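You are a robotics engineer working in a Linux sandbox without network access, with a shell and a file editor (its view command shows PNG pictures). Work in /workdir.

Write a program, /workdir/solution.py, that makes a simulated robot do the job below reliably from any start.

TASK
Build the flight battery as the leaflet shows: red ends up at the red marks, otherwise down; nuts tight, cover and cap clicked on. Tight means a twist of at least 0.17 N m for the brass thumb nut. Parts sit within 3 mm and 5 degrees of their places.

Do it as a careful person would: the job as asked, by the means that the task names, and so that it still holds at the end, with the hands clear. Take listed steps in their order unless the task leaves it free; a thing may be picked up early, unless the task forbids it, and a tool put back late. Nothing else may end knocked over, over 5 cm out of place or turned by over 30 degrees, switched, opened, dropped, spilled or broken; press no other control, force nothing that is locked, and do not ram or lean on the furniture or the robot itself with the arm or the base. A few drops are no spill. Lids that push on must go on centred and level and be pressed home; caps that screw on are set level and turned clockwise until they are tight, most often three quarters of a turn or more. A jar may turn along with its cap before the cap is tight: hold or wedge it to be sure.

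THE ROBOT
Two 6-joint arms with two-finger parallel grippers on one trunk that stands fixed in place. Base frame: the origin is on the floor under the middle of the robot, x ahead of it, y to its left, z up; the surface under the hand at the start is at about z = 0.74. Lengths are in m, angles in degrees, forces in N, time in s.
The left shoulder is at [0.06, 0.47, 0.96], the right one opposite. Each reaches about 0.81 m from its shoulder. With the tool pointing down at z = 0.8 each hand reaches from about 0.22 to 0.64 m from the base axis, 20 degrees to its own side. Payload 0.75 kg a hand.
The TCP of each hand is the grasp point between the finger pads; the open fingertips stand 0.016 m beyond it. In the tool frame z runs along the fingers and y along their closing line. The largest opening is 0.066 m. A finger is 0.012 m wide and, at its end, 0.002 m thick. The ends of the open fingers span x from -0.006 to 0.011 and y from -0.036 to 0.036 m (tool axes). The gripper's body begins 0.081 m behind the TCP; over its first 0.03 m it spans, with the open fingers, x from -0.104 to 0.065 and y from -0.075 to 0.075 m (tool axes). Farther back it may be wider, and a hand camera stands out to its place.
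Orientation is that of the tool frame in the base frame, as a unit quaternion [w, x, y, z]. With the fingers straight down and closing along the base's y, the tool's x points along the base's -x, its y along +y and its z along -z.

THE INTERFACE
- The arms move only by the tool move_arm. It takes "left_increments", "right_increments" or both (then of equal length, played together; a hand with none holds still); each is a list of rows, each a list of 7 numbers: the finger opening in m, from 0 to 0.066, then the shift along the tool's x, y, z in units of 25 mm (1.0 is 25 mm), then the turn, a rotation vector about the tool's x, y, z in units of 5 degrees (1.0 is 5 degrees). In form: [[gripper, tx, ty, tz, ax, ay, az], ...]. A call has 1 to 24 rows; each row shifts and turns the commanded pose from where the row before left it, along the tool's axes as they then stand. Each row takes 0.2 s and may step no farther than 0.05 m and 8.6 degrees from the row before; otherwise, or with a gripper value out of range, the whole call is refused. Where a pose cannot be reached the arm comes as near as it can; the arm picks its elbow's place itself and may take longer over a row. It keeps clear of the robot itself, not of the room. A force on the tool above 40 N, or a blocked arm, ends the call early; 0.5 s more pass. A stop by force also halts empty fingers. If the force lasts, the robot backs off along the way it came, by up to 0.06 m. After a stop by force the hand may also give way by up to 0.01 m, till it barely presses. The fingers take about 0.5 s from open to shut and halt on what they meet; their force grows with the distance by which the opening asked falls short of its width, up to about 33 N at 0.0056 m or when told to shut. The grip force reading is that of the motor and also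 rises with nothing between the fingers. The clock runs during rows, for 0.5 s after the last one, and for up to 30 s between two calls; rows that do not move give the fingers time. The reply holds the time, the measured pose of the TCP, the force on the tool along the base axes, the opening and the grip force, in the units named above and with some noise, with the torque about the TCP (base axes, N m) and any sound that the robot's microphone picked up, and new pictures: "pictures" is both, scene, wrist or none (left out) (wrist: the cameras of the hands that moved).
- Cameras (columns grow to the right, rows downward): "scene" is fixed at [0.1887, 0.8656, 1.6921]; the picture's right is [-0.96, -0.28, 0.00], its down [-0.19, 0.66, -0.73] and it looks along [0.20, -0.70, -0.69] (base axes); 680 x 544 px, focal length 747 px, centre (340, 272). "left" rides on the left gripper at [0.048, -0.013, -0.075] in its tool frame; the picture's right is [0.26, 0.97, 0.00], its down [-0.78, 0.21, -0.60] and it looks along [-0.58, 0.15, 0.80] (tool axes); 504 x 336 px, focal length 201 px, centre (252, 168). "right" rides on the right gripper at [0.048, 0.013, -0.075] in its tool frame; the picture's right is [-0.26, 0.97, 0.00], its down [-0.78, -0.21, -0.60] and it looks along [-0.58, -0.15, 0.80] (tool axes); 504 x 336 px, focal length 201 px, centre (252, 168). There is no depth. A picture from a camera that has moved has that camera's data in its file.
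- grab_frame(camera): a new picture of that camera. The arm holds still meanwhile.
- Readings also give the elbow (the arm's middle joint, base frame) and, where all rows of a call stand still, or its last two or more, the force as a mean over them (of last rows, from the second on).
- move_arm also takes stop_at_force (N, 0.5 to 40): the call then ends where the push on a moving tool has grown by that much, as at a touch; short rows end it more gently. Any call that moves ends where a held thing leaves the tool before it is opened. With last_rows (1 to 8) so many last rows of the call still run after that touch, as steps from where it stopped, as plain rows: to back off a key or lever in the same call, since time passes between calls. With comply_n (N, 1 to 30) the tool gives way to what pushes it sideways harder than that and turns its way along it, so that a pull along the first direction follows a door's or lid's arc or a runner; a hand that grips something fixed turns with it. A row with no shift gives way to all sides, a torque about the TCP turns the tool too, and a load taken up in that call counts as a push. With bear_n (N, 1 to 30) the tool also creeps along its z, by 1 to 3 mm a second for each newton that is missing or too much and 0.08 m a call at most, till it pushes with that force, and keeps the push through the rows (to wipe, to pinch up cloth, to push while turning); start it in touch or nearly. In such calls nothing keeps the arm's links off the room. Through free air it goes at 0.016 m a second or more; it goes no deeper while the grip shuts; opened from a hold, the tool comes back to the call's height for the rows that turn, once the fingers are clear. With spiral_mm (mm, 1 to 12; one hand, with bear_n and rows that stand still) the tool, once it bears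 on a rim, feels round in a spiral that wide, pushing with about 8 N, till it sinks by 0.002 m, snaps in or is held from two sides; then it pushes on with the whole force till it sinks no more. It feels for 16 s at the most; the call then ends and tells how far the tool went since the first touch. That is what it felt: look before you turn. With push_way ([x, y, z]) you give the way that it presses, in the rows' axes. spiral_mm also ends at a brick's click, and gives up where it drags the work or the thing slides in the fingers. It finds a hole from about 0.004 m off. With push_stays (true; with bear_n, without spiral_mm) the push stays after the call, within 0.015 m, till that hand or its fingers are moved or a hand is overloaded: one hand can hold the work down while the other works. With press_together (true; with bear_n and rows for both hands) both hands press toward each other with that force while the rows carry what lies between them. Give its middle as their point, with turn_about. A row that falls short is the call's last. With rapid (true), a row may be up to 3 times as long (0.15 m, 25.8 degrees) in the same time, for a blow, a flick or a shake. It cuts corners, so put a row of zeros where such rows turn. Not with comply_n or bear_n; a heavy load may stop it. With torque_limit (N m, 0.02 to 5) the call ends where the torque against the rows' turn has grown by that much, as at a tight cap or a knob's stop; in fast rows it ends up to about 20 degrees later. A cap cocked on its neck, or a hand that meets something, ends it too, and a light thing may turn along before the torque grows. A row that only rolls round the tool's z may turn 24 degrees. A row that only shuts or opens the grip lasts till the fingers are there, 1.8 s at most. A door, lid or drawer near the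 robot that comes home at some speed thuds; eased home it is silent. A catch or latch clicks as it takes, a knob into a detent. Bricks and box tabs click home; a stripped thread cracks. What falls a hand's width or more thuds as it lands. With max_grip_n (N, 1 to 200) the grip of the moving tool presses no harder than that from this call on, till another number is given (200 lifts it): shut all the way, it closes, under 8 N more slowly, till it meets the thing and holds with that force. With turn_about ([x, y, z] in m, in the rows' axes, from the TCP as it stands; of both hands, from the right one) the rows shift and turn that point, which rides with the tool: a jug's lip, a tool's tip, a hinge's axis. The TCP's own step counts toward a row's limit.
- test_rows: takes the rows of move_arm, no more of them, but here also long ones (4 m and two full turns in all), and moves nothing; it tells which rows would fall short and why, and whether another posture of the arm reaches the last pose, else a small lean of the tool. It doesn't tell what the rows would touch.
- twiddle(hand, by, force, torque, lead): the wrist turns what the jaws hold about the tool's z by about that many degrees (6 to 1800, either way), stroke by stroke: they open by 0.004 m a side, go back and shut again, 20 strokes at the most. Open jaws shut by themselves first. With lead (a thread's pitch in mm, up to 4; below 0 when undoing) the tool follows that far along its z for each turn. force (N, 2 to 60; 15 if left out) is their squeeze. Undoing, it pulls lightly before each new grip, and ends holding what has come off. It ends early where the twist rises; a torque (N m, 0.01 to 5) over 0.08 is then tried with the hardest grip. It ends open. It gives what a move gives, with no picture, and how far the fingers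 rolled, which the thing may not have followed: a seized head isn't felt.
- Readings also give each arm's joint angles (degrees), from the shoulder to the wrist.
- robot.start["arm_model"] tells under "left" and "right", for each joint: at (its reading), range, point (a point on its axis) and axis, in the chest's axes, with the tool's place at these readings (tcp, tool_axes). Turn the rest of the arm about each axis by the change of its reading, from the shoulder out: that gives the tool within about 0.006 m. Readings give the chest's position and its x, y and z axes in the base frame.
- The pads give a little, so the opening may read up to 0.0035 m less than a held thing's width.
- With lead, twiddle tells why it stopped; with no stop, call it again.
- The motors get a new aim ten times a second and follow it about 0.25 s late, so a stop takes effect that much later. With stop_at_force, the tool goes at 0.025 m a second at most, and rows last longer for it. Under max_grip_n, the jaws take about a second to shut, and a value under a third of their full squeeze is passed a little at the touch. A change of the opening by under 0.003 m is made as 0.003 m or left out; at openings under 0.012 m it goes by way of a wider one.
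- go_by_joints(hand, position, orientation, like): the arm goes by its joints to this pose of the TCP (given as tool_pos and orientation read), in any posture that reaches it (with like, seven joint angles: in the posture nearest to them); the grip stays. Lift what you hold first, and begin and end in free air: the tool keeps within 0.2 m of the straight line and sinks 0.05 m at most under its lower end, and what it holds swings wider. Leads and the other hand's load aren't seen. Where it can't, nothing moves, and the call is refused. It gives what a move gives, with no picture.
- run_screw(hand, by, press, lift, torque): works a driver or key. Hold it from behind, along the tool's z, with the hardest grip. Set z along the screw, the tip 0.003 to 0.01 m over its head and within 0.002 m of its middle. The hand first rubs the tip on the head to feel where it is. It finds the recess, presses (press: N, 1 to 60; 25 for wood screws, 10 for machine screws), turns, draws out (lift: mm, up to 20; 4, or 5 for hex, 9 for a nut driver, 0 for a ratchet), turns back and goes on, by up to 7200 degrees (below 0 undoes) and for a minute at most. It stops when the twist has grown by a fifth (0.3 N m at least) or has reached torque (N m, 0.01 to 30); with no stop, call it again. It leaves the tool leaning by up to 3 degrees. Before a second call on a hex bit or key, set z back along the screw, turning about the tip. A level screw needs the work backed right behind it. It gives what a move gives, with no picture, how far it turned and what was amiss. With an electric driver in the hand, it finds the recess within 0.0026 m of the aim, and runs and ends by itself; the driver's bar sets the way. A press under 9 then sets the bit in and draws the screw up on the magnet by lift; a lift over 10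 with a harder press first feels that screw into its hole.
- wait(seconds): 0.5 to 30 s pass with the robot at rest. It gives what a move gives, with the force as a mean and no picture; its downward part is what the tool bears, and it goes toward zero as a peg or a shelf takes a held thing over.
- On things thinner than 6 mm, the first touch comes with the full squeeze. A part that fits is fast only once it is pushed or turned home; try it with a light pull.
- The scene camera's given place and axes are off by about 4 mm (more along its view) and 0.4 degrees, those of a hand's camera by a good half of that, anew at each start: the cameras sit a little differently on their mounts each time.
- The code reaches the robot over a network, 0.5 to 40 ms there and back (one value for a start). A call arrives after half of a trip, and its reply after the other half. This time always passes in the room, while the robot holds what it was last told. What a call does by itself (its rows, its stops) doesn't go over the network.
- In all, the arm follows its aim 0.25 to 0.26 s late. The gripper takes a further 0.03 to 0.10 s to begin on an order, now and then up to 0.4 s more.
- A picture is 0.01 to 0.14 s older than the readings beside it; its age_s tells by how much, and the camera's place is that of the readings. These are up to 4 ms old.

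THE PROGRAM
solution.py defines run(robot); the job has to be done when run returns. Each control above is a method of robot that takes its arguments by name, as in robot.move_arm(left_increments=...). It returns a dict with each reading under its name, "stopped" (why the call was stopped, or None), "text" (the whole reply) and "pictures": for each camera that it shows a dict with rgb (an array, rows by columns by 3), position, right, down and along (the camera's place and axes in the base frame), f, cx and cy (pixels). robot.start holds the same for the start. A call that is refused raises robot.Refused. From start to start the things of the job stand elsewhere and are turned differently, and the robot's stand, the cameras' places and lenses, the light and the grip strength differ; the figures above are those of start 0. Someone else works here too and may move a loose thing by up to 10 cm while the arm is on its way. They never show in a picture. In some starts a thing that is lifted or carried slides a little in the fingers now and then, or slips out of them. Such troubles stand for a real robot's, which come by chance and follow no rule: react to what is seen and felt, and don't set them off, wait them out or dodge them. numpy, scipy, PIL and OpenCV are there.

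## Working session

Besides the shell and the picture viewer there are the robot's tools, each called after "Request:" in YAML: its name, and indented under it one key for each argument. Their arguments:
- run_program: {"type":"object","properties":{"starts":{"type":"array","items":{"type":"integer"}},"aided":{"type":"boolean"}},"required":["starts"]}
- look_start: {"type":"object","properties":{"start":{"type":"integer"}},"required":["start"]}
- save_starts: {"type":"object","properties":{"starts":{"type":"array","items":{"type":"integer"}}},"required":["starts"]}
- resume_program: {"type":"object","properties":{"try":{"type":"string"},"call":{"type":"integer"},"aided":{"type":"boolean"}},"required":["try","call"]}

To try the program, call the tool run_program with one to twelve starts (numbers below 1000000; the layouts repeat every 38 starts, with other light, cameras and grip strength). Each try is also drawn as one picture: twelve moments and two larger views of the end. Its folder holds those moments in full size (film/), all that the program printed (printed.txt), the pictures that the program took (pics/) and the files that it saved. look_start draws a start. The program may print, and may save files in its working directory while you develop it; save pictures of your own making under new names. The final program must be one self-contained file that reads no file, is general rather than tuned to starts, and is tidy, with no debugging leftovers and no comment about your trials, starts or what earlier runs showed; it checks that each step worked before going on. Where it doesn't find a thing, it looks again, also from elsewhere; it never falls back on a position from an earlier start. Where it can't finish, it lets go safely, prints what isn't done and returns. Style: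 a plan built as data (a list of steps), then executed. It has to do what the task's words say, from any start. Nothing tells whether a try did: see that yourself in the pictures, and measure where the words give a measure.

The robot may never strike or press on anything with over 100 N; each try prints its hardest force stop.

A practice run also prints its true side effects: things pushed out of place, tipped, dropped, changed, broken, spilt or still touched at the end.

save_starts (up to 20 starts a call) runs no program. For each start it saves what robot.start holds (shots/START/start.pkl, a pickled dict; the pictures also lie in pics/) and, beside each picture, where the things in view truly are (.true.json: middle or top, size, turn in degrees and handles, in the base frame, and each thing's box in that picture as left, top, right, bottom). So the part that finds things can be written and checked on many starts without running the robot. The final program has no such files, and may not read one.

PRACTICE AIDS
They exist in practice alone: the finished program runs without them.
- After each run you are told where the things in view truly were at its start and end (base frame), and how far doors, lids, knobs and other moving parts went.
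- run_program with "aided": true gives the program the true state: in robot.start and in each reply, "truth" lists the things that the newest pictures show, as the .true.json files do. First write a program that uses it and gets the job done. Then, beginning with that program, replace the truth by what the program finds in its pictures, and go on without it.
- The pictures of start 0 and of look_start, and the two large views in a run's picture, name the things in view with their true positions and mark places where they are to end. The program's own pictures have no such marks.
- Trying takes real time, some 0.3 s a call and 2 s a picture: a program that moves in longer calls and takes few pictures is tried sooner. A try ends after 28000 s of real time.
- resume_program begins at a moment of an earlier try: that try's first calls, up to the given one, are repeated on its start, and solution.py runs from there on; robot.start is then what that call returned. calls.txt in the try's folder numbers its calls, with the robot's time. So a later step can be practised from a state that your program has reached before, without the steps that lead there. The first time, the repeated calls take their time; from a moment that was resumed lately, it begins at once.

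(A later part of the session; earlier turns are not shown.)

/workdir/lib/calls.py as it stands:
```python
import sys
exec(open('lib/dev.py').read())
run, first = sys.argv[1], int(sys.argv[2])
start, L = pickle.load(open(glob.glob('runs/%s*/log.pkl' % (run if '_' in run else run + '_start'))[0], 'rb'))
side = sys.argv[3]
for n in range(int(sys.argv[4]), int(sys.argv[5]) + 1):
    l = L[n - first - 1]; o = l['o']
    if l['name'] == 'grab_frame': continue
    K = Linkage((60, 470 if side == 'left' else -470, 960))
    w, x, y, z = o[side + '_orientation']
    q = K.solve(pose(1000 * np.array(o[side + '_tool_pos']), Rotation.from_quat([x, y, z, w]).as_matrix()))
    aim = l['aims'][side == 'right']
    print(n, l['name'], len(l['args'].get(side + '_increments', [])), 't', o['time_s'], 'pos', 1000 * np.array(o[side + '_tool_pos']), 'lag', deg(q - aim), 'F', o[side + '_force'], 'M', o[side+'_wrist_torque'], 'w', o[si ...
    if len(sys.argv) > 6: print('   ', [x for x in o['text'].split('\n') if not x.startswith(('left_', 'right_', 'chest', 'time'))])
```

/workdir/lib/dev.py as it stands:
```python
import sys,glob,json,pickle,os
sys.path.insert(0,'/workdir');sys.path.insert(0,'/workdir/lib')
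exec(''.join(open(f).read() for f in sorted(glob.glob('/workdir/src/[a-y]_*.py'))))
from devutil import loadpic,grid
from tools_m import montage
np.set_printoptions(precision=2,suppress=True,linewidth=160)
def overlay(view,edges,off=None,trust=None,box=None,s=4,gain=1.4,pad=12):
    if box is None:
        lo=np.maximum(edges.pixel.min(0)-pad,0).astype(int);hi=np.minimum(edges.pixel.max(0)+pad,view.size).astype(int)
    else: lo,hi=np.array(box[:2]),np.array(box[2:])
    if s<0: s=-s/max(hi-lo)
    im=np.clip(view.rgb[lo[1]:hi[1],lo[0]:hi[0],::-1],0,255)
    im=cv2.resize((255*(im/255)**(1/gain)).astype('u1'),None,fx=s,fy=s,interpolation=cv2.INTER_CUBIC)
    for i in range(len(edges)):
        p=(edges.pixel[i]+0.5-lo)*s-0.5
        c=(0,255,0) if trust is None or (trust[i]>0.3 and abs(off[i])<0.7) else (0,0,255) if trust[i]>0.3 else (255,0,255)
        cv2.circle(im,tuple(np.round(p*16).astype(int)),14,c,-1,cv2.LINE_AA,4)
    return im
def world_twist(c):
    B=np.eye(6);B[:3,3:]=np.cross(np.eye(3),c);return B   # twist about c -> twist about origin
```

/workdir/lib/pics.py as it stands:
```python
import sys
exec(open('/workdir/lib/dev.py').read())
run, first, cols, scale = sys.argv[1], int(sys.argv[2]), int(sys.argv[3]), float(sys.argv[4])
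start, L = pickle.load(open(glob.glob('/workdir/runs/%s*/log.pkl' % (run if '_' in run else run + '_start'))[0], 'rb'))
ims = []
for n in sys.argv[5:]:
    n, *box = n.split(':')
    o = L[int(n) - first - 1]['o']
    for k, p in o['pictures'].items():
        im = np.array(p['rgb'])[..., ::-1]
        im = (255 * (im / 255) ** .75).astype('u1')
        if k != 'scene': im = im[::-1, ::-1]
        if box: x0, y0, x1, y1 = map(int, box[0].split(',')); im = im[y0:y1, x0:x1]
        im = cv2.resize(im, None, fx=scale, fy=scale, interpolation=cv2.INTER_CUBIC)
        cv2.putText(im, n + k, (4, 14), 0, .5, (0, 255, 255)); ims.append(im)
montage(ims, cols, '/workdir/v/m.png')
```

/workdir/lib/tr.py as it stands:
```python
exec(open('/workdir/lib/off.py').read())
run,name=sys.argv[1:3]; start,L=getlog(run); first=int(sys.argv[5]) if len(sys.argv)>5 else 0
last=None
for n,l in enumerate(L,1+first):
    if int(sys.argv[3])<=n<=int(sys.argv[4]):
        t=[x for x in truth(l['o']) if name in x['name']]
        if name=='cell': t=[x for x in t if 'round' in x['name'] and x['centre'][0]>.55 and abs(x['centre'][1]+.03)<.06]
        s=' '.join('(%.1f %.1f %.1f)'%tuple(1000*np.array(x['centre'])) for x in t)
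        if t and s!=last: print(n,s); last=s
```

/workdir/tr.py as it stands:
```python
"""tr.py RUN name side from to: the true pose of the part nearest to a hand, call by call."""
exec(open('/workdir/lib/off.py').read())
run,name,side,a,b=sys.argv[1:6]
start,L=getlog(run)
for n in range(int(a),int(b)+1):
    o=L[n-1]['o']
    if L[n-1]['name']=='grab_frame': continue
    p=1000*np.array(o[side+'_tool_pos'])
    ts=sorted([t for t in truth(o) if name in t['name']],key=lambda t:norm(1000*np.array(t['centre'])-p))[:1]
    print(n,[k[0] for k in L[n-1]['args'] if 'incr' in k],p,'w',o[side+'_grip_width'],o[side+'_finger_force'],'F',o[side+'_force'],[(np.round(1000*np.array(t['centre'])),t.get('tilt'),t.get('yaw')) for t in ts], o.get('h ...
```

Request:
run_program:
  starts: [23,24,25,27,53,55,60,45,42,49,57,65]
  aided: true

```text
start 23: the program ran to its end; ended at 1608 s after 934 calls; force stops 0; side effects: none; picture: runs/045_start23/film.png
truly, at the start (base frame, m): round cell middle [0.435, 0.289, 0.781], turned 109.0 degrees; round cell middle [0.482, 0.306, 0.781], turned 109.0 degrees; round cell middle [0.451, 0.242, 0.781], turned 109.0 degrees; round cell middle [0.499, 0.258, 0.781], turned 109.0 degrees; round cell middle [0.468, 0.195, 0.781], turned 109.0 degrees; round cell middle [0.515, 0.211, 0.781], turned 109.0 degrees; round cell middle [0.484, 0.147, 0.781], turned 109.0 degrees; round cell middle [0.531, 0.164, 0.781], turned 109.0 degrees; link frame middle [0.644, 0.196, 0.748], turned -104.0 degrees; copper link middle [0.384, -0.112, 0.746], turned -72.0 degrees; copper link middle [0.453, -0.111, 0.746], turned -71.0 degrees; copper link middle [0.417, -0.186, 0.746], turned -77.0 degrees; copper link middle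 [0.439, -0.231, 0.746], turned -73.0 degrees; balance board middle [0.559, -0.254, 0.756], turned -85.0 degrees; brass thumb nut middle [0.468, -0.391, 0.747], turned -69.0 degrees; brass thumb nut middle [0.744, -0.251, 0.747], turned -72.0 degrees
truly, at the end (base frame, m): battery cover middle [0.575, -0.03, 0.822], turned -90.0 degrees; connector cap middle [0.575, -0.03, 0.87], turned -86.0 degrees; cell holder middle [0.483, 0.227, 0.751], turned -71.0 degrees; thumb nut middle [0.47, -0.478, 0.749], turned -90.0 degrees; thumb nut middle [0.528, -0.478, 0.749], turned -90.0 degrees; thumb nut middle [0.47, -0.535, 0.749], turned -90.0 degrees; thumb nut middle [0.528, -0.535, 0.749], turned -90.0 degrees; stub aerial middle [0.59, -0.475, 0.761], turned -90.0 degrees; nose camera middle [0.587, -0.535, 0.752], turned -90.0 degrees; motor arm middle [0.47, -0.641, 0.754], turned -90.0 degrees; small battery middle [0.655, -0.505, 0.753], turned -90.0 degrees; scrap tray middle [0.655, 0.525, 0.754], turned -90.0 degrees; battery base middle [0.575, -0.03, 0.799], turned -90.0 degrees; motor arm middle [0.528, -0.641, 0.754], turned -90.0 degrees
cap: the cap is not where it was
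934 80

start 24: the program ran to its end; ended at 1628 s after 950 calls; force stops 0; side effects: none; picture: runs/045_start24/film.png
truly, at the start (base frame, m): round cell middle [0.413, 0.251, 0.781], turned 101.0 degrees; round cell middle [0.462, 0.261, 0.781], turned 101.0 degrees; round cell middle [0.422, 0.202, 0.781], turned 101.0 degrees; round cell middle [0.471, 0.212, 0.781], turned 101.0 degrees; round cell middle [0.432, 0.153, 0.781], turned 101.0 degrees; round cell middle [0.481, 0.163, 0.781], turned 101.0 degrees; round cell middle [0.442, 0.104, 0.781], turned 101.0 degrees; round cell middle [0.491, 0.114, 0.781], turned 101.0 degrees; link frame middle [0.605, 0.258, 0.748], turned -73.0 degrees; copper link middle [0.461, -0.173, 0.746], turned -101.0 degrees; copper link middle [0.416, -0.22, 0.746], turned -103.0 degrees; copper link middle [0.481, -0.275, 0.746], turned -78.0 degrees; copper link middle [0.394, -0.33, 0.746], turned -98.0 degrees; balance board middle [0.557, -0.265, 0.756], turned -90.0 degrees; brass thumb nut middle [0.554, -0.377, 0.747], turned -66.0 degrees; brass thumb nut middle [0.627, -0.403, 0.747], turned -89.0 degrees
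truly, at the end (base frame, m): battery cover middle [0.575, -0.031, 0.822], turned -90.0 degrees; connector cap middle [0.576, -0.03, 0.87], turned -45.0 degrees; cell holder middle [0.452, 0.182, 0.751], turned -79.0 degrees; thumb nut middle [0.47, -0.478, 0.749], turned -90.0 degrees; thumb nut middle [0.528, -0.478, 0.749], turned -90.0 degrees; thumb nut middle [0.47, -0.535, 0.749], turned -90.0 degrees; thumb nut middle [0.528, -0.535, 0.749], turned -90.0 degrees; stub aerial middle [0.59, -0.475, 0.761], turned -90.0 degrees; nose camera middle [0.586, -0.535, 0.752], turned -90.0 degrees; motor arm middle [0.47, -0.642, 0.754], turned -90.0 degrees; small battery middle [0.655, -0.505, 0.753], turned -90.0 degrees; battery base middle [0.575, -0.031, 0.799], turned -90.0 degrees; scrap tray middle [0.655, 0.525, 0.754], turned -90.0 degrees; motor arm middle [0.528, -0.642, 0.754], turned -90.0 degrees
right thumb nut: the nut slipped out of the fingers
950 77

start 25: the program ran to its end; ended at 1655 s after 957 calls; force stops 0; side effects: none; picture: runs/045_start25/film.png
truly, at the start (base frame, m): round cell middle [0.368, 0.225, 0.781], turned 95.0 degrees; round cell middle [0.417, 0.229, 0.781], turned 95.0 degrees; round cell middle [0.371, 0.175, 0.781], turned 95.0 degrees; round cell middle [0.421, 0.179, 0.781], turned 95.0 degrees; round cell middle [0.375, 0.125, 0.781], turned 95.0 degrees; round cell middle [0.425, 0.129, 0.781], turned 95.0 degrees; round cell middle [0.379, 0.076, 0.781], turned 95.0 degrees; round cell middle [0.429, 0.079, 0.781], turned 95.0 degrees; link frame middle [0.627, 0.252, 0.748], turned -124.0 degrees; copper link middle [0.371, -0.09, 0.746], turned -114.0 degrees; copper link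 middle [0.41, -0.233, 0.746], turned -102.0 degrees; copper link middle [0.466, -0.173, 0.746], turned -113.0 degrees; copper link middle [0.359, -0.294, 0.746], turned -116.0 degrees; balance board middle [0.56, -0.245, 0.756], turned -90.0 degrees; brass thumb nut middle [0.539, -0.398, 0.747], turned -84.0 degrees; brass thumb nut middle [0.7, -0.27, 0.747], turned -58.0 degrees
truly, at the end (base frame, m): battery cover middle [0.575, -0.031, 0.822], turned -90.0 degrees; connector cap middle [0.575, -0.03, 0.87], turned -63.0 degrees; cell holder middle [0.398, 0.152, 0.751], turned -85.0 degrees; thumb nut middle [0.47, -0.478, 0.749], turned -90.0 degrees; thumb nut middle [0.528, -0.478, 0.749], turned -90.0 degrees; thumb nut middle [0.47, -0.535, 0.749], turned -90.0 degrees; thumb nut middle [0.528, -0.535, 0.749], turned -90.0 degrees; stub aerial middle [0.59, -0.475, 0.761], turned -90.0 degrees; nose camera middle [0.586, -0.535, 0.752], turned -90.0 degrees; motor arm middle [0.47, -0.642, 0.754], turned -90.0 degrees; small battery middle [0.655, -0.505, 0.753], turned -90.0 degrees; scrap tray middle [0.655, 0.525, 0.754], turned -90.0 degrees; battery base middle [0.575, -0.031, 0.799], turned -90.0 degrees; motor arm middle [0.528, -0.642, 0.754], turned -90.0 degrees
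cap: the cap is not where it was
957 84

start 27: the program ran to its end; ended at 1837 s after 1069 calls; force stops 0; side effects: none; picture: runs/045_start27/film.png
truly, at the start (base frame, m): round cell middle [0.339, 0.189, 0.781], turned 116.0 degrees; round cell middle [0.384, 0.212, 0.781], turned 116.0 degrees; round cell middle [0.361, 0.145, 0.781], turned 116.0 degrees; round cell middle [0.406, 0.167, 0.781], turned 116.0 degrees; round cell middle [0.384, 0.1, 0.781], turned 116.0 degrees; round cell middle [0.428, 0.122, 0.781], turned 116.0 degrees; round cell middle [0.406, 0.055, 0.781], turned 116.0 degrees; round cell middle [0.45, 0.077, 0.781], turned 116.0 degrees; link frame middle [0.611, 0.221, 0.748], turned -79.0 degrees; copper link middle [0.423, -0.177, 0.746], turned -97.0 degrees; copper link middle [0.393, -0.235, 0.746], turned -59.0 degrees; copper link middle [0.471, -0.287, 0.746], turned -114.0 degrees; copper link middle [0.372, -0.326, 0.746], turned -116.0 degrees; balance board middle [0.552, -0.242, 0.756], turned -94.0 degrees; brass thumb nut middle [0.55, -0.41, 0.747], turned -110.0 degrees; brass thumb nut middle [0.605, -0.409, 0.747], turned -67.0 degrees
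truly, at the end (base frame, m): battery cover middle [0.575, -0.03, 0.822], turned -90.0 degrees; connector cap middle [0.576, -0.03, 0.87], turned -83.0 degrees; thumb nut middle [0.47, -0.478, 0.749], turned -90.0 degrees; cell holder middle [0.395, 0.133, 0.751], turned -64.0 degrees; thumb nut middle [0.47, -0.535, 0.749], turned -90.0 degrees; thumb nut middle [0.528, -0.478, 0.749], turned -90.0 degrees; thumb nut middle [0.528, -0.535, 0.749], turned -90.0 degrees; stub aerial middle [0.59, -0.475, 0.761], turned -90.0 degrees; nose camera middle [0.586, -0.535, 0.752], turned -90.0 degrees; motor arm middle [0.47, -0.642, 0.754], turned -90.0 degrees; small battery middle [0.655, -0.505, 0.753], turned -90.0 degrees; battery base middle [0.575, -0.03, 0.799], turned -90.0 degrees; motor arm middle [0.528, -0.642, 0.754], turned -90.0 degrees
copper link 3: the link has turned in the fingers
copper link 3: the link has turned in the fingers
copper link 4: the link has turned in the fingers
1069 89

start 53: the program ran to its end; ended at 1700 s after 953 calls; force stops 0; side effects: none; picture: runs/045_start53/film.png
truly, at the start (base frame, m): round cell middle [0.368, 0.235, 0.781], turned 99.0 degrees; round cell middle [0.417, 0.243, 0.781], turned 99.0 degrees; round cell middle [0.375, 0.186, 0.781], turned 99.0 degrees; round cell middle [0.424, 0.193, 0.781], turned 99.0 degrees; round cell middle [0.383, 0.136, 0.781], turned 99.0 degrees; round cell middle [0.432, 0.144, 0.781], turned 99.0 degrees; round cell middle [0.39, 0.087, 0.781], turned 99.0 degrees; round cell middle [0.44, 0.094, 0.781], turned 99.0 degrees; link frame middle [0.584, 0.258, 0.748], turned -124.0 degrees; copper link middle [0.472, -0.097, 0.746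], turned -68.0 degrees; copper link middle [0.42, -0.183, 0.746], turned -69.0 degrees; copper link middle [0.343, -0.179, 0.746], turned -60.0 degrees; copper link middle [0.389, -0.262, 0.746], turned -116.0 degrees; balance board middle [0.55, -0.251, 0.756], turned -95.0 degrees; brass thumb nut middle [0.567, -0.419, 0.747], turned -104.0 degrees; brass thumb nut middle [0.547, -0.366, 0.747], turned -91.0 degrees
truly, at the end (base frame, m): battery cover middle [0.574, -0.031, 0.822], turned -90.0 degrees; connector cap middle [0.575, -0.031, 0.87], turned -117.0 degrees; cell holder middle [0.404, 0.165, 0.751], turned -81.0 degrees; thumb nut middle [0.47, -0.478, 0.749], turned -90.0 degrees; thumb nut middle [0.528, -0.478, 0.749], turned -90.0 degrees; thumb nut middle [0.47, -0.535, 0.749], turned -90.0 degrees; thumb nut middle [0.528, -0.535, 0.749], turned -90.0 degrees; stub aerial middle [0.59, -0.475, 0.761], turned -90.0 degrees; nose camera middle [0.586, -0.535, 0.752], turned -90.0 degrees; motor arm middle [0.47, -0.642, 0.754], turned -90.0 degrees; small battery middle [0.655, -0.505, 0.753], turned -90.0 degrees; battery base middle [0.574, -0.031, 0.799], turned -90.0 degrees; scrap tray middle [0.655, 0.525, 0.754], turned -90.0 degrees
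cover: the cover is not where it was
953 84

start 55: the program ran to its end; ended at 1788 s after 1011 calls; force stops 0; side effects: none; picture: runs/045_start55/film.png
truly, at the start (base frame, m): round cell middle [0.426, 0.24, 0.781], turned 55.0 degrees; round cell middle [0.467, 0.211, 0.781], turned 55.0 degrees; round cell middle [0.397, 0.199, 0.781], turned 55.0 degrees; round cell middle [0.438, 0.17, 0.781], turned 55.0 degrees; round cell middle [0.368, 0.158, 0.781], turned 55.0 degrees; round cell middle [0.409, 0.129, 0.781], turned 55.0 degrees; round cell middle [0.339, 0.117, 0.781], turned 55.0 degrees; round cell middle [0.38, 0.089, 0.781], turned 55.0 degrees; link frame middle [0.64, 0.194, 0.748], turned -99.0 degrees; copper link middle [0.419, -0.091, 0.746], turned -64.0 degrees; copper link middle [0.363, -0.165, 0.746], turned -114.0 degrees; copper link middle [0.422, -0.29, 0.746], turned -85.0 degrees; copper link middle [0.48, -0.312, 0.746], turned -51.0 degrees; balance board middle [0.559, -0.254, 0.756], turned -98.0 degrees; brass thumb nut middle [0.543, -0.367, 0.747], turned -118.0 degrees; brass thumb nut middle [0.562, -0.412, 0.747], turned -90.0 degrees
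truly, at the end (base frame, m): battery cover middle [0.574, -0.03, 0.822], turned -90.0 degrees; connector cap middle [0.575, -0.03, 0.87], turned -48.0 degrees; cell holder middle [0.403, 0.164, 0.751], turned -125.0 degrees; thumb nut middle [0.47, -0.478, 0.749], turned -90.0 degrees; thumb nut middle [0.47, -0.535, 0.749], turned -90.0 degrees; thumb nut middle [0.528, -0.478, 0.749], turned -90.0 degrees; thumb nut middle [0.528, -0.535, 0.749], turned -90.0 degrees; stub aerial middle [0.59, -0.475, 0.761], turned -90.0 degrees; nose camera middle [0.587, -0.535, 0.752], turned -90.0 degrees; motor arm middle [0.47, -0.641, 0.754], turned -90.0 degrees; small battery middle [0.655, -0.505, 0.753], turned -90.0 degrees; scrap tray middle [0.655, 0.525, 0.754], turned -90.0 degrees; battery base middle [0.574, -0.03, 0.799], turned -90.0 degrees
copper link 4: the link has turned in the fingers
1011 93

start 60: the program ran to its end; ended at 642 s after 412 calls; force stops 1, the hardest at 40 N; side effects: none; picture: runs/045_start60/film.png
truly, at the start (base frame, m): round cell middle [0.443, 0.199, 0.781], turned 60.0 degrees; round cell middle [0.486, 0.174, 0.781], turned 60.0 degrees; round cell middle [0.418, 0.156, 0.781], turned 60.0 degrees; round cell middle [0.461, 0.131, 0.781], turned 60.0 degrees; round cell middle [0.392, 0.113, 0.781], turned 60.0 degrees; round cell middle [0.436, 0.088, 0.781], turned 60.0 degrees; round cell middle [0.367, 0.07, 0.781], turned 60.0 degrees; round cell middle [0.411, 0.045, 0.781], turned 60.0 degrees; link frame middle [0.644, 0.211, 0.748], turned -87.0 degrees; copper link middle [0.422, -0.19, 0.746], turned -102.0 degrees; copper link middle [0.445, -0.24, 0.746], turned -83.0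 degrees; copper link middle [0.421, -0.287, 0.746], turned -108.0 degrees; copper link middle [0.474, -0.328, 0.746], turned -93.0 degrees; balance board middle [0.558, -0.25, 0.756], turned -98.0 degrees; brass thumb nut middle [0.582, -0.416, 0.747], turned -68.0 degrees; brass thumb nut middle [0.627, -0.414, 0.747], turned -94.0 degrees
truly, at the end (base frame, m): round cell middle [0.587, -0.067, 0.786], turned 147.0 degrees; round cell middle [0.562, -0.068, 0.786], turned 168.0 degrees; round cell middle [0.562, 0.007, 0.786], turned -6.0 degrees; round cell middle [0.562, -0.018, 0.786], turned 150.0 degrees; round cell middle [0.562, -0.043, 0.786], turned -19.0 degrees; round cell middle [0.587, 0.006, 0.786], turned 148.0 degrees; link frame middle [0.574, -0.031, 0.829], turned -90.0 degrees; copper link middle [0.574, -0.044, 0.83], turned -91.0 degrees; copper link middle [0.445, -0.24, 0.746], turned -83.0 degrees; copper link middle [0.575, 0.006, 0.83], turned -90.0 degrees; copper link middle [0.574, -0.019, 0.83], turned -90.0 degrees; balance board middle [0.558, -0.25, 0.756], turned -98.0 degrees; brass thumb nut middle [0.582, -0.416, 0.747], turned -68.0 degrees; battery cover middle [0.664, -0.229, 0.78], turned -87.0 degrees; connector cap middle [0.607, -0.358, 0.747], turned -87.0 degrees; battery base middle [0.574, -0.03, 0.799], turned -90.0 degrees
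copper link 3: stopped in row 2 (right hand): the force on the tool passed its limit at 40 N (the readings are from after the stop); the commanded pose is now the measured one
copper link 3: no grip suits the link
copper link 3: no grip suits the link
copper link 3: no grip suits the link
copper link 3: no grip suits the link
copper link 3: no grip suits the link
NOT DONE from copper link 3
412 52

start 45: the program ran to its end; ended at 1614 s after 958 calls; force stops 0; side effects: none; picture: runs/045_start45/film.png
truly, at the start (base frame, m): round cell middle [0.354, 0.152, 0.781], turned 106.0 degrees; round cell middle [0.403, 0.165, 0.781], turned 106.0 degrees; round cell middle [0.368, 0.103, 0.781], turned 106.0 degrees; round cell middle [0.416, 0.117, 0.781], turned 106.0 degrees; round cell middle [0.381, 0.055, 0.781], turned 106.0 degrees; round cell middle [0.429, 0.069, 0.781], turned 106.0 degrees; round cell middle [0.395, 0.007, 0.781], turned 106.0 degrees; round cell middle [0.443, 0.02, 0.781], turned 106.0 degrees; link frame middle [0.639, 0.175, 0.748], turned -100.0 degrees; copper link middle [0.424, -0.154, 0.746], turned -119.0 degrees; copper link middle [0.372, -0.206, 0.746], turned -78.0 degrees; copper link middle [0.426, -0.282, 0.746], turned -99.0 degrees; copper link middle [0.431, -0.334, 0.746], turned -96.0 degrees; balance board middle [0.548, -0.242, 0.756], turned -87.0 degrees; brass thumb nut middle [0.509, -0.406, 0.747], turned -96.0 degrees; brass thumb nut middle [0.584, -0.38, 0.747], turned -106.0 degrees
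truly, at the end (base frame, m): battery cover middle [0.575, -0.03, 0.822], turned -90.0 degrees; connector cap middle [0.576, -0.03, 0.87], turned -92.0 degrees; thumb nut middle [0.47, -0.478, 0.749], turned -90.0 degrees; thumb nut middle [0.47, -0.535, 0.749], turned -90.0 degrees; thumb nut middle [0.528, -0.478, 0.749], turned -90.0 degrees; cell holder middle [0.399, 0.086, 0.751], turned -74.0 degrees; thumb nut middle [0.528, -0.535, 0.749], turned -90.0 degrees; stub aerial middle [0.59, -0.475, 0.761], turned -90.0 degrees; nose camera middle [0.586, -0.535, 0.752], turned -90.0 degrees; motor arm middle [0.47, -0.642, 0.754], turned -90.0 degrees; small battery middle [0.655, -0.505, 0.753], turned -90.0 degrees; motor arm middle [0.528, -0.642, 0.754], turned -90.0 degrees; scrap tray middle [0.655, 0.525, 0.754], turned -90.0 degrees; battery base middle [0.575, -0.03, 0.799], turned -90.0 degrees
958 77

start 42: the program ran to its end; ended at 1631 s after 959 calls; force stops 0; side effects: none; picture: runs/045_start42/film.png
truly, at the start (base frame, m): round cell middle [0.424, 0.241, 0.781], turned 61.0 degrees; round cell middle [0.468, 0.218, 0.781], turned 61.0 degrees; round cell middle [0.4, 0.198, 0.781], turned 61.0 degrees; round cell middle [0.444, 0.174, 0.781], turned 61.0 degrees; round cell middle [0.376, 0.154, 0.781], turned 61.0 degrees; round cell middle [0.42, 0.13, 0.781], turned 61.0 degrees; round cell middle [0.352, 0.11, 0.781], turned 61.0 degrees; round cell middle [0.396, 0.086, 0.781], turned 61.0 degrees; link frame middle [0.635, 0.26, 0.748], turned -91.0 degrees; copper link middle [0.425, -0.078, 0.746], turned -94.0 degrees; copper link middle [0.384, -0.12, 0.746], turned -61.0 degrees; copper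 link middle [0.455, -0.222, 0.746], turned -103.0 degrees; copper link middle [0.381, -0.33, 0.746], turned -59.0 degrees; balance board middle [0.548, -0.242, 0.756], turned -90.0 degrees; brass thumb nut middle [0.467, -0.382, 0.747], turned -100.0 degrees; brass thumb nut middle [0.616, -0.375, 0.747], turned -90.0 degrees
truly, at the end (base frame, m): battery cover middle [0.574, -0.03, 0.822], turned -90.0 degrees; connector cap middle [0.575, -0.03, 0.87], turned -61.0 degrees; cell holder middle [0.41, 0.164, 0.751], turned -118.0 degrees; thumb nut middle [0.47, -0.478, 0.749], turned -90.0 degrees; thumb nut middle [0.528, -0.478, 0.749], turned -90.0 degrees; thumb nut middle [0.47, -0.535, 0.749], turned -90.0 degrees; thumb nut middle [0.528, -0.535, 0.749], turned -90.0 degrees; stub aerial middle [0.59, -0.475, 0.761], turned -90.0 degrees; nose camera middle [0.587, -0.535, 0.752], turned -90.0 degrees; motor arm middle [0.47, -0.641, 0.754], turned -90.0 degrees; small battery middle [0.655, -0.505, 0.753], turned -90.0 degrees; battery base middle [0.574, -0.03, 0.799], turned -90.0 degrees; scrap tray middle [0.655, 0.525, 0.754], turned -90.0 degrees
959 76

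start 49: the program ran to its end; ended at 931 s after 625 calls; force stops 0; side effects: none; picture: runs/045_start49/film.png
truly, at the start (base frame, m): round cell middle [0.394, 0.271, 0.781], turned 88.0 degrees; round cell middle [0.444, 0.269, 0.781], turned 88.0 degrees; round cell middle [0.392, 0.221, 0.781], turned 88.0 degrees; round cell middle [0.442, 0.219, 0.781], turned 88.0 degrees; round cell middle [0.39, 0.171, 0.781], turned 88.0 degrees; round cell middle [0.44, 0.169, 0.781], turned 88.0 degrees; round cell middle [0.389, 0.121, 0.781], turned 88.0 degrees; round cell middle [0.439, 0.119, 0.781], turned 88.0 degrees; link frame middle [0.591, 0.26, 0.748], turned -121.0 degrees; copper link middle [0.433, -0.123, 0.746], turned -124.0 degrees; copper link middle [0.457, -0.229, 0.746], turned -56.0 degrees; copper link middle [0.367, -0.247, 0.746], turned -107.0 degrees; copper link middle [0.41, -0.294, 0.746], turned -79.0 degrees; balance board middle [0.566, -0.264, 0.756], turned -90.0 degrees; brass thumb nut middle [0.427, -0.34, 0.747], turned -87.0 degrees; brass thumb nut middle [0.735, -0.342, 0.747], turned -102.0 degrees
truly, at the end (base frame, m): round cell middle [0.587, -0.068, 0.786], turned 151.0 degrees; round cell middle [0.563, -0.043, 0.786], turned -162.0 degrees; round cell middle [0.562, -0.068, 0.786], turned 150.0 degrees; round cell middle [0.563, -0.018, 0.786], turned -33.0 degrees; round cell middle [0.562, 0.007, 0.786], turned -126.0 degrees; round cell middle [0.588, 0.007, 0.786], turned 173.0 degrees; link frame middle [0.575, -0.03, 0.829], turned -90.0 degrees; balance board middle [0.575, -0.03, 0.854], turned -90.0 degrees; brass thumb nut middle [0.575, 0.033, 0.853], turned 176.0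 degrees; brass thumb nut middle [0.735, -0.342, 0.747], turned -102.0 degrees; battery cover middle [0.594, -0.289, 0.769], turned -86.0 degrees; connector cap middle [0.657, -0.416, 0.747], turned -115.0 degrees; small battery middle [0.655, -0.505, 0.753], turned -90.0 degrees; stub aerial middle [0.59, -0.475, 0.761], turned -90.0 degrees; cell holder middle [0.416, 0.195, 0.751], turned -92.0 degrees; battery leaflet middle [0.807, -0.066, 0.873], turned -91.0 degrees
right thumb nut: the cover is not where it was
right thumb nut: the nut is not where it was
right thumb nut: the fingers do not get round the nut
right thumb nut: the fingers do not get round the nut
right thumb nut: the fingers do not get round the nut
right thumb nut: the fingers do not get round the nut
NOT DONE from right thumb nut
625 64

start 57: the program ran to its end; ended at 1769 s after 1032 calls; force stops 0; side effects: none; picture: runs/045_start57/film.png
truly, at the start (base frame, m): round cell middle [0.428, 0.281, 0.781], turned 68.0 degrees; round cell middle [0.474, 0.262, 0.781], turned 68.0 degrees; round cell middle [0.409, 0.235, 0.781], turned 68.0 degrees; round cell middle [0.455, 0.216, 0.781], turned 68.0 degrees; round cell middle [0.39, 0.189, 0.781], turned 68.0 degrees; round cell middle [0.436, 0.17, 0.781], turned 68.0 degrees; round cell middle [0.371, 0.142, 0.781], turned 68.0 degrees; round cell middle [0.417, 0.124, 0.781], turned 68.0 degrees; link frame middle [0.591, 0.203, 0.748], turned -118.0 degrees; copper link middle [0.43, -0.068, 0.746], turned -115.0 degrees; copper link middle [0.468, -0.157, 0.746], turned -95.0 degrees; copper link middle [0.378, -0.209, 0.746], turned -103.0 degrees; copper link middle [0.365, -0.292, 0.746], turned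 -71.0 degrees; balance board middle [0.557, -0.244, 0.756], turned -91.0 degrees; brass thumb nut middle [0.498, -0.387, 0.747], turned -64.0 degrees; brass thumb nut middle [0.717, -0.291, 0.747], turned -53.0 degrees
truly, at the end (base frame, m): battery cover middle [0.575, -0.03, 0.822], turned -90.0 degrees; connector cap middle [0.575, -0.03, 0.87], turned 54.0 degrees; cell holder middle [0.423, 0.202, 0.751], turned -112.0 degrees; thumb nut middle [0.47, -0.478, 0.749], turned -90.0 degrees; thumb nut middle [0.528, -0.478, 0.749], turned -90.0 degrees; thumb nut middle [0.47, -0.535, 0.749], turned -90.0 degrees; thumb nut middle [0.528, -0.535, 0.749], turned -90.0 degrees; stub aerial middle [0.59, -0.475, 0.761], turned -90.0 degrees; nose camera middle [0.587, -0.535, 0.752], turned -90.0 degrees; motor arm middle [0.47, -0.641, 0.754], turned -90.0 degrees; small battery middle [0.655, -0.505, 0.753], turned -90.0 degrees; battery base middle [0.575, -0.03, 0.799], turned -90.0 degrees; scrap tray middle [0.655, 0.525, 0.754], turned -90.0 degrees
copper link 3: the link has turned in the fingers
1032 77

start 65: the program ran to its end; ended at 1595 s after 922 calls; force stops 0; side effects: none; picture: runs/045_start65/film.png
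truly, at the start (base frame, m): round cell middle [0.339, 0.19, 0.781], turned 116.0 degrees; round cell middle [0.384, 0.212, 0.781], turned 116.0 degrees; round cell middle [0.361, 0.145, 0.781], turned 116.0 degrees; round cell middle [0.406, 0.167, 0.781], turned 116.0 degrees; round cell middle [0.383, 0.1, 0.781], turned 116.0 degrees; round cell middle [0.428, 0.122, 0.781], turned 116.0 degrees; round cell middle [0.406, 0.055, 0.781], turned 116.0 degrees; round cell middle [0.45, 0.077, 0.781], turned 116.0 degrees; link frame middle [0.611, 0.221, 0.748], turned -79.0 degrees; copper link middle [0.423, -0.177, 0.746], turned -97.0 degrees; copper link middle [0.393, -0.235, 0.746], turned -59.0 degrees; copper link middle [0.471, -0.287, 0.746], turned -114.0 degrees; copper link middle [0.372, -0.326, 0.746], turned -116.0 degrees; balance board middle [0.552, -0.242, 0.756], turned -94.0 degrees; brass thumb nut middle [0.55, -0.41, 0.747], turned -110.0 degrees; brass thumb nut middle [0.605, -0.409, 0.747], turned -67.0 degrees
truly, at the end (base frame, m): balance board middle [0.575, -0.03, 0.854], turned -90.0 degrees; battery cover middle [0.574, -0.03, 0.822], turned -90.0 degrees; connector cap middle [0.789, -0.35, 0.747], turned -141.0 degrees; stub aerial middle [0.59, -0.475, 0.761], turned -90.0 degrees; small battery middle [0.655, -0.505, 0.753], turned -90.0 degrees; thumb nut middle [0.528, -0.478, 0.749], turned -90.0 degrees; nose camera middle [0.587, -0.535, 0.752], turned -90.0 degrees; thumb nut middle [0.528, -0.535, 0.749], turned -90.0 degrees; thumb nut middle [0.47, -0.478, 0.749], turned -90.0 degrees; cell holder middle [0.395, 0.133, 0.751], turned -64.0 degrees; battery leaflet middle [0.811, -0.08, 0.873], turned -91.0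 degrees; motor arm middle [0.586, -0.641, 0.754], turned -90.0 degrees; motor arm middle [0.528, -0.641, 0.754], turned -90.0 degrees; battery base middle [0.574, -0.03, 0.799], turned -90.0 degrees
copper link 3: the link has turned in the fingers
cap: the cap is not where it was
cap: no grip suits the cap
cap: no grip suits the cap
cap: no grip suits the cap
cap: no grip suits the cap
cap: no grip suits the cap
NOT DONE from cap
922 86
```

```bash
cd /workdir && python3 check.py 045 2>&1 | cut -c1-200; for s in 27 55 57 65; do echo == $s; grep -B9 "has turned" runs/045_start$s/notes.txt | cut -c1-190 | grep -v "^[0-9]* settle"; done
```

```text
045_start23 16 parts
045_start24 16 parts
045_start25 16 parts
045_start27 16 parts
045_start42 16 parts
045_start45 5 cells
045_start49 16 parts nut(0, 63.0) [0. 0. 6. 0.] nut(0, -63.0) [ 160. -248. -100.    0.]
045_start53 16 parts
045_start55 6 cells
045_start57 16 parts
045_start60 16 parts link(0, -37.5) [-130. -172.  -84.    7.] board(0, 0) [ -16. -220.  -98.    8.] nut(0, -63.0) [   8. -323. -100.    0.] nut(0, -63.0) [  52. -321. -100.    0.]
045_start65 16 parts
== 27
406 feel [1.23 1.49 2.27] [0.55 0.22 0.35]
407 feel [0.84 0.37 1.48] [0.05 0.43 0.51]
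408 feel [-0.93 -0.58 -1.58] [-0.24  0.78  0.67]
409 feel [ 0.21 -0.4  -1.48] [-0.19  0.79  0.49]
409 depths 0 [ 0.2 -0.3 -1.5]
412 watch right frame 0.79; 412 watch left frame 0.73; 412 link 1.00 [True, True] 0.76 0.89 [-3.01 -0.18  1.89] [-0.02 -7.64 -0.23]
412 TROUBLE copper link 3 the link has turned in the fingers
--
443 feel [0.3  0.31 2.81] [0.15 0.18 0.47]
444 feel [0.71 0.24 2.77] [-0.1   0.17  0.55]
445 feel [ 0.5  -0.47  0.58] [-0.19  0.22  0.39]
446 feel [-0.58 -0.53 -0.97] [0.16 0.69 0.35]
446 depths 0 [-0.59 -0.46 -1.  ]
449 watch right frame 0.82; 449 watch left frame 0.70; 449 link 1.00 [True, True] 0.75 0.62 [-1.79 -0.17  1.2 ] [ 0.4  -7.8  -0.28]
449 TROUBLE copper link 3 the link has turned in the fingers
--
534 watch right frame 0.81; 534 watch left frame 0.73; 534 link 0.00 [True, True] 0.74 0.73 [-0.07 -0.02  0.15] [ 0.4  -0.73 -0.27]
536 feel [2.   1.3  1.01] [ 0.36 -0.94 -0.3 ]
537 feel [1.59 0.66 0.5 ] [-0.01 -0.73 -0.22]
538 feel [-0.02 -1.03 -1.55] [-0.46 -0.25 -0.28]
539 feel [-0.3  -0.6  -1.91] [-0.38 -0.02 -0.13]
539 depths 0 [-0.32 -0.46 -1.95]
542 watch right frame 0.80; 542 watch left frame 0.70; 542 link 1.00 [True, True] 0.75 0.76 [-2.53 -0.02  1.24] [-0.17 -6.06 -0.12]
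542 TROUBLE copper link 4 the link has turned in the fingers
== 55
508 watch right frame 0.73; 508 watch left frame 0.75; 508 link 0.00 [True, True] 0.81 0.58 [-0.1   0.09  0.  ] [-0.17 -0.56 -0.44]
510 feel [1.4  1.19 2.08] [ 0.69 -0.79  0.01]
511 feel [ 1.37 -0.48  1.56] [ 0.4  -0.63 -0.27]
512 feel [ 0.89 -0.53 -0.74] [ 0.49 -0.41 -0.13]
513 feel [ 0.1  -0.21 -1.94] [ 0.84 -0.2  -0.05]
513 depths 0 [ 0.09 -0.07 -1.95]
516 watch right frame 0.77; 516 watch left frame 0.73; 516 link 1.00 [True, True] 0.89 0.66 [-2.41 -0.05  1.1 ] [ 0.07 -4.86 -0.11]
516 TROUBLE copper link 4 the link has turned in the fingers
== 57
456 watch right frame 0.80; 456 watch left frame 0.76; 456 link 1.00 [True, False] 0.71 0.55 [ 0.25 -0.01 -0.88] [ 0.3  -0.36 -0.37]
458 feel [0.95 1.33 2.25] [ 0.39 -0.31  0.35]
459 feel [1.21 0.97 1.07] [-0.09 -0.4   0.34]
460 feel [-1.31 -1.08 -1.43] [-0.46  0.29  0.39]
461 feel [ 1.39 -0.57 -1.21] [-0.1  -0.28  0.34]
461 depths 0 [ 1.38 -0.5  -1.25]
464 watch right frame 0.77; 464 watch left frame 0.74; 464 link 1.00 [True, True] 0.77 0.86 [-3.09 -0.08  2.17] [-0.17 -6.05 -0.48]
464 TROUBLE copper link 3 the link has turned in the fingers
== 65
405 watch right frame 0.82; 405 watch left frame 0.73; 405 link 0.00 [True, True] 0.75 0.56 [ 0.11  0.04 -0.15] [ 0.46  0.39 -0.43]
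407 feel [1.71 1.56 1.84] [-0.11 -0.04  0.02]
408 feel [ 1.38 -0.21  0.79] [-0.75  0.29  0.27]
409 feel [ 0.4  -0.3  -0.11] [-0.43  0.79 -0.1 ]
410 feel [ 0.39  0.02 -1.84] [-0.34  0.54 -0.02]
410 depths 0 [ 0.38  0.14 -1.83]
413 watch right frame 0.78; 413 watch left frame 0.72; 413 link 1.00 [True, True] 0.79 0.85 [-2.87 -0.04  1.37] [ 0.07 -7.51 -0.22]
413 TROUBLE copper link 3 the link has turned in the fingers
```

```bash
cd /workdir && tail -42 runs/045_start60/notes.txt | cut -c1-200
```

```text
381 seen 0.99 [ 415.76 -189.9   739.87]
383 settle 0 -10.48 383 [ 2.17  0.88  0.    0.61 -0.68  0.19]
384 settle 1 -9.94 384 [ 1.05  0.75  0.    0.37 -0.21  0.48]
385 dipped [-2.42 -2.69 -9.06]
386 settle 0 -0.28 386 [-0.61 -0.6  -0.28 -0.23  0.16  0.22]
387 at grip 0.98 [ 0.27  0.59  0.21  0.   -0.   -0.  ]
388 shut 10.90 [ 0.37  1.49  0.27  0.01 -0.    0.  ]
389 STATE lifted
392 post [545.73  80.89 905.34] [527.82 167.66 894.46] 0.88 0.98
395 watch right frame 0.85; 395 watch left frame 0.64; 395 link 1.00 [True, True] 0.59 0.58 [ 1.5 -0.1 -2.3] [ 1.06 -1.56 -0.47]
398 watch right frame 0.79; 398 watch left frame 0.65; 398 link 0.00 [True, False] 0.66 0.52 [-0.03  0.02 -0.06] [ 0.18 -0.5  -0.29]
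398 settle 0 -6.96 398 [0.28 0.98 0.   0.46 0.32 0.11]
399 feel [2.04 0.55 1.54] [-0.04 -0.75 -0.11]
400 feel [ 0.69 -0.76  0.46] [-0.31 -0.39 -0.04]
401 feel [ 0.7  -0.57 -1.05] [-0.28 -0.39 -0.16]
402 feel [ 0.01 -0.4  -2.27] [-0.15 -0.15 -0.23]
402 depths 0 [-0.   -0.24 -2.29]
405 watch right frame 0.83; 405 watch left frame 0.66; 405 link 1.00 [True, True] 0.80 0.58 [-1.62 -0.02  0.36] [ 0.54 -7.09 -0.28]
408 watch right frame 0.05; 408 watch left frame 0.63; 408 link 0.00 [True, False] 0.66 0.08 [ 0.12 -0.02 -0.1 ] [ 0.36 -0.4  -0.22]
408 settle 0 -15.88 408 [-0.65  1.    0.    0.6   0.17  0.09]
409 settle 1 -14.26 409 [-0.88 -0.76  0.    0.04  0.14  0.1 ]
410 feel [ 0.56  1.23 -3.62] [ 0.12 -0.34  0.07]
410 depths 1 [ 0.54  1.48 -3.53]
410 STATE lowered
412 HEARD None stopped in row 2 (right hand): the force on the tool passed its limit at 40 N (the readings are from after the stop); the commanded pose is now the measured one
412 TROUBLE copper link 3 stopped in row 2 (right hand): the force on the tool passed its limit at 40 N (the readings are from after the stop); the commanded pose is now the measured one
412 choose link -0.02
412 fetch link right -0.02
412 TROUBLE copper link 3 no grip suits the link
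412 choose link -0.02
412 fetch link right -0.02
412 TROUBLE copper link 3 no grip suits the link
412 choose link -0.02
412 fetch link right -0.02
412 TROUBLE copper link 3 no grip suits the link
412 choose link -0.02
412 fetch link right -0.02
412 TROUBLE copper link 3 no grip suits the link
412 choose link -0.02
412 fetch link right -0.02
412 TROUBLE copper link 3 no grip suits the link
412 STATE end
```

```bash
cd /workdir && awk '$1>=384 && $1<=412' runs/045_start27/notes.txt | cut -c1-200; python3 tr.py 045_start27 link right 392 412 | cut -c1-220; python3 lib/calls.py 045_start27 0 right 400 410 | cut -c1-200;  python3 lib/pics.py 045_start27 0 3 3 402:170,110,350,260 403:170,110,350,260 411:170,110,350,260 412:170,110,350,260
```

```text
386 seen 0.96 [ 474.26 -284.16  739.95]
388 settle 0 -10.62 388 [ 4.64  2.61  0.    0.54 -1.28  0.21]
389 settle 1 -12.47 389 [-0.41 -0.49  0.    0.04  0.18 -0.17]
390 dipped [-1.34  0.67 -7.42]
391 settle 0 -0.49 391 [-0.17  0.33 -0.49 -0.22 -0.06  0.04]
392 at grip 0.96 [-0.04 -0.24  0.69  0.    0.   -0.  ]
393 shut 11.20 [ 0.74  0.02  0.75  0.01 -0.   -0.01]
394 STATE lifted
397 post [552.47  86.61 906.33] [532.7  170.25 895.22] 0.86 0.98
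400 watch right frame 0.84; 400 watch left frame 0.75; 400 link 1.00 [True, False] 0.66 0.54 [ 1.42  0.08 -2.27] [ 1.13 -2.12  0.09]
403 watch right frame 0.79; 403 watch left frame 0.76; 403 link 0.00 [True, True] 0.70 0.59 [0.14 0.05 0.01] [ 0.19  0.47 -0.6 ]
403 settle 0 -9.51 403 [-1.46  2.68  0.    0.67 -0.33 -0.21]
404 settle 1 -6.40 404 [ 0.24  1.03 -0.   -0.06 -0.89  0.11]
405 settle 2 -5.03 405 [ 0.08 -0.73  0.   -0.39 -0.89 -0.31]
406 feel [1.23 1.49 2.27] [0.55 0.22 0.35]
407 feel [0.84 0.37 1.48] [0.05 0.43 0.51]
408 feel [-0.93 -0.58 -1.58] [-0.24  0.78  0.67]
409 feel [ 0.21 -0.4  -1.48] [-0.19  0.79  0.49]
409 depths 0 [ 0.2 -0.3 -1.5]
412 watch right frame 0.79; 412 watch left frame 0.73; 412 link 1.00 [True, True] 0.76 0.89 [-3.01 -0.18  1.89] [-0.02 -7.64 -0.23]
412 TROUBLE copper link 3 the link has turned in the fingers
393 ['r'] [ 476.  -280.6  768.4] w 0.0112 25.1 F [-3.3, -1.5, 3.0] [(array([ 471., -287.,  747.]), 0, -115.0)]  
394 ['r'] [ 475.8 -282.4  793.7] w 0.0112 25.2 F [4.7, 3.4, -6.7] [(array([ 471., -288.,  772.]), 1, -115.0)]  
395 [] [ 476.3 -282.3  794.1] w 0.0112 25.4 F [0.4, 1.8, -0.7] [(array([ 472., -288.,  772.]), 1, -115.0)]  
396 ['r'] [ 547.5 -167.9  919.1] w 0.0112 24.8 F [-10.8, -9.4, -1.1] [(array([ 546., -171.,  897.]), 1, -105.0)]  
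397 ['r'] [571.3 -40.9 877.6] w 0.0112 24.7 F [-15.8, -16.3, 0.6] [(array([571., -42., 857.]), 3, -91.0)]  
398 ['l'] [571.4 -40.7 877.9] w 0.0108 24.7 F [-14.2, -15.3, 0.1] [(array([572., -42., 857.]), 3, -91.0)]  
401 ['r'] [579.5 -43.6 864.1] w 0.0108 24.7 F [-4.9, -5.4, 2.1] [(array([580., -45., 844.]), 5, -90.0)]  
404 ['r'] [577.7 -42.6 860.8] w 0.0108 24.3 F [-10.5, -10.5, 0.7] [(array([578., -43., 841.]), 5, -91.0)]  
405 ['r'] [577.7 -41.1 859.3] w 0.0108 25.3 F [-8.2, -6.4, -0.3] [(array([577., -42., 840.]), 6, -90.0)]  
406 ['r'] [578.2 -41.  856.7] w 0.0108 25.0 F [-7.4, -7.6, 6.0] [(array([578., -42., 837.]), 6, -90.0)]  
407 ['r'] [577.9 -41.9 855.9] w 0.0112 24.9 F [5.5, 6.0, 7.2] [(array([578., -43., 836.]), 4, -90.0)]  
408 ['r'] [576.3 -42.5 852.8] w 0.0112 25.6 F [-11.3, -11.4, 3.6] [(array([577., -44., 833.]), 7, -90.0)]  
409 ['r'] [577.4 -42.4 852.9] w 0.0112 25.2 F [-10.7, -10.4, 3.2] [(array([578., -43., 833.]), 8, -90.0)]  
410 ['r'] [577.8 -40.8 865.5] w 0.0112 24.7 F [18.2, 19.0, -1.7] [(array([578., -42., 846.]), 9, -90.0)]  
401 move_arm 4 t 651.8 pos [579.5 -43.6 864.1] lag [ 0.11  0.67  0.47 -0.03  0.23 -0.35] F [-4.9, -5.4, 2.1] M [-0.13, 0.07, 0.03] w 0.0108 None 
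404 move_arm 3 t 653.5 pos [577.7 -42.6 860.8] lag [ 0.07  0.85  0.51  0.07  0.43 -0.21] F [-10.5, -10.5, 0.7] M [-0.13, 0.01, 0.06] w 0.0108 None 
405 move_arm 3 t 654.7 pos [577.7 -41.1 859.3] lag [0.05 1.08 0.31 0.3  0.4  0.01] F [-8.2, -6.4, -0.3] M [0.04, -0.09, -0.04] w 0.0108 None 
406 move_arm 5 t 656.2 pos [578.2 -41.  856.7] lag [ 0.11 -0.24  0.99 -0.17 -0.37  0.31] F [-7.4, -7.6, 6.0] M [-0.05, 0.08, -0.03] w 0.0108 None 
407 move_arm 16 t 659.9 pos [577.9 -41.9 855.9] lag [ 0.12  0.11  0.37 -0.28 -0.17  0.09] F [5.5, 6.0, 7.2] M [-0.08, -0.07, -0.13] w 0.0112 None 
408 move_arm 16 t 663.6 pos [576.3 -42.5 852.8] lag [ 0.16 -0.04  1.12 -0.36 -0.58  0.09] F [-11.3, -11.4, 3.6] M [0.08, -0.22, 0.0] w 0.0112 None 
409 move_arm 16 t 667.4 pos [577.4 -42.4 852.9] lag [ 0.1   0.55 -0.06 -0.17  0.27 -0.04] F [-10.7, -10.4, 3.2] M [0.08, -0.24, 0.03] w 0.0112 None 
410 move_arm 6 t 669.1 pos [577.8 -40.8 865.5] lag [ 0.06  2.14  0.84  0.2  -0.23 -0.07] F [18.2, 19.0, -1.7] M [-0.07, 0.11, -0.05] w 0.0112 None 
```

```bash
cd /workdir && for s in 23 24 25 27 42 45 49 53 55 57 60 65; do echo "== $s"; awk '/STATE link frame/{p=1} /STATE copper link 4/{p=0} p' runs/045_start$s/notes.txt | grep -E "hold|feel|STATE copper|TROUBLE" | sed -E 's/^[0-9]+ //; s/hold ([0-9.]+) \[.*\] ([0-9.]+)/L\2/; s/feel \[([^]]*)\].*/(\1)/; s/STATE copper link ./\n/; s/TROUBLE.*/TROUBLE/' | tr -s ' ' | tr '\n' '~' | sed 's/~~~/\n/g; s/~/ /g' | cut -c1-260; done
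```

```text
== 23
L50.00 ( 0.13 -0.91 -4.26)
L45.00 ( 0.72 -1.52 -4.27)
L30.00 (2.11 2.05 0.25) (-0.3 -0.24 -4.37)
L45.00 (-0.57 -1.59 -4.17) 
== 24
L50.00 ( 0.81 -0.45 -2.62)
L45.00 (-1.41 -0.53 -4.27)
L35.00 (1.69 1.47 1.32) (1.43 0.82 1.38) (-1. -0.6 -3.24)
L45.00 (2.28 1.4 1.44) ( 1.98 -1.18 -2.11) ( 0.34 -1.1 -3.05) 
== 25
L50.00 (-0.13 -1.61 0.74) ( 0.3 -1.55 -4.28)
L45.00 (-0.95 -1.28 -3.5 )
L30.00 ( 0.03 -1.79 0.92) (-0.27 -1.26 -4.04)
L50.00 (-0.19 -1.62 -3.97) 
== 27
L55.00 ( 0.06 -0.49 -0.43) (-0.82 -0.53 -4.09)
L45.00 (-0.2 -1.69 -4.46)
L30.00 (1.23 1.49 2.27) (0.84 0.37 1.48) (-0.93 -0.58 -1.58) ( 0.21 -0.4 -1.48) TROUBLE L30.00 (0.3 0.31 2.81) (0.71 0.24 2.77) ( 0.5 -0.47 0.58) (-0.58 -0.53 -0.97) TROUBLE L30.00 (0.65 0.87 1.4 ) (-0.9 -0.71 -3.41)
L35.00 (1.27 2.78 1.95) ( 1.32 -0. 1.68) ( 0.97 -0.8 0.45) ( 0.04 -0.28 -1.4 ) (2. 1.3 1.01) (1.59 0.66 0.5 ) (-0.02 -1.03 -1.55) (-0.3 -0.6 -1.91) TROUBLE L50.00 ( 0.04 -1.2 -4.35) 
== 42
L50.00 ( 1.13 -0.95 -4.21)
L45.00 (-0.65 0.82 1.14) (-0.57 -0.29 -3.91)
L30.00 ( 0.68 -0.15 2.39) ( 1.56 -0.32 2.17) (2.05 0.2 2.04) (-1.32 0.5 -2.99)
L35.00 (-0.47 -1.12 -2.22) ( 0.64 -0.48 -4.06) 
== 45
L55.00 (2.37 0.39 0.25) ( 0.86 -1.01 -4.24)
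L45.00 ( 0.03 -1.13 -4.13)
L40.00 (-0.26 -0.1 -3.22)
L40.00 ( 0.08 -0.17 -2.36) ( 1.12 -1.44 -4.91) 
== 49
L53.00 ( 0.25 -1.09 -4.46)
L45.00 (-0.07 -0.74 0.46) (-0.28 -0.27 -3.45)
L40.00 (-0.69 -1.12 -4.44)
L50.00 (-0.46 -0.3 -3.65) 
== 53
L50.00 ( 0.64 -0.23 -1.01) ( 0.46 -0.35 -4.15)
L50.00 (0.72 2.15 0.08) (-0.47 -1.07 -4.03)
L45.00 (-0.56 -1.22 -4.21)
L40.00 (-0.32 -1.64 -4.83) 
== 55
L53.00 ( 0.64 2.07 -0.67) (-1.51 -0.23 -3.91)
L45.00 (-1.12 -0.76 -2.93)
L40.00 ( 0.53 -1.25 0.5 ) ( 1.8 -1.43 0.67) (-0.25 -1.81 -4.39)
L25.00 (1.4 1.19 2.08) ( 1.37 -0.48 1.56) ( 0.89 -0.53 -0.74) ( 0.1 -0.21 -1.94) TROUBLE L35.00 (1.87 1.26 1.29) ( 0.09 -0.37 -1.83) ( 0.55 -0.52 -2.06) ( 0.61 -0.68 -2.22) ( 0.75 0.74 -0.79) ( 0.6 -0.87 -4.67) 
== 57
L53.00 (-1. -0.48 -3.69)
L45.00 ( 0.08 -1.13 1.07) ( 0.75 -1.98 -4. )
L30.00 (0.46 0.02 2.33) ( 2.08 -0.92 2.22) ( 0.81 -0.52 2.28) ( 0.8 -0.2 1.77) (0.95 1.33 2.25) (1.21 0.97 1.07) (-1.31 -1.08 -1.43) ( 1.39 -0.57 -1.21) TROUBLE L30.00 (-0.26 1.14 -0.59) (-0.97 -1.09 -4.39)
L35.00 (1.3 1.14 2.2 ) (0.63 0.25 1.13) ( 0.32 -1.41 -3.29) 
== 60
L45.00 (-0.21 0.24 -0.62) ( 1.45 -1.23 -4.46)
L45.00 (-0.28 -0.42 -4.59)
L30.00 (2.04 0.55 1.54) ( 0.69 -0.76 0.46) ( 0.7 -0.57 -1.05) ( 0.01 -0.4 -2.27) ( 0.56 1.23 -3.62) TROUBLE TROUBLE TROUBLE TROUBLE TROUBLE TROUBLE 
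== 65
L55.00 (-0.88 -1.08 -3.44)
L45.00 (-0.87 0.09 -3.36)
L30.00 (1.71 1.56 1.84) ( 1.38 -0.21 0.79) ( 0.4 -0.3 -0.11) ( 0.39 0.02 -1.84) TROUBLE L30.00 (0.43 1.92 1.06) ( 0.02 -0.32 -2.64)
L50.00 (-0.94 -0.02 -4.13) 
```

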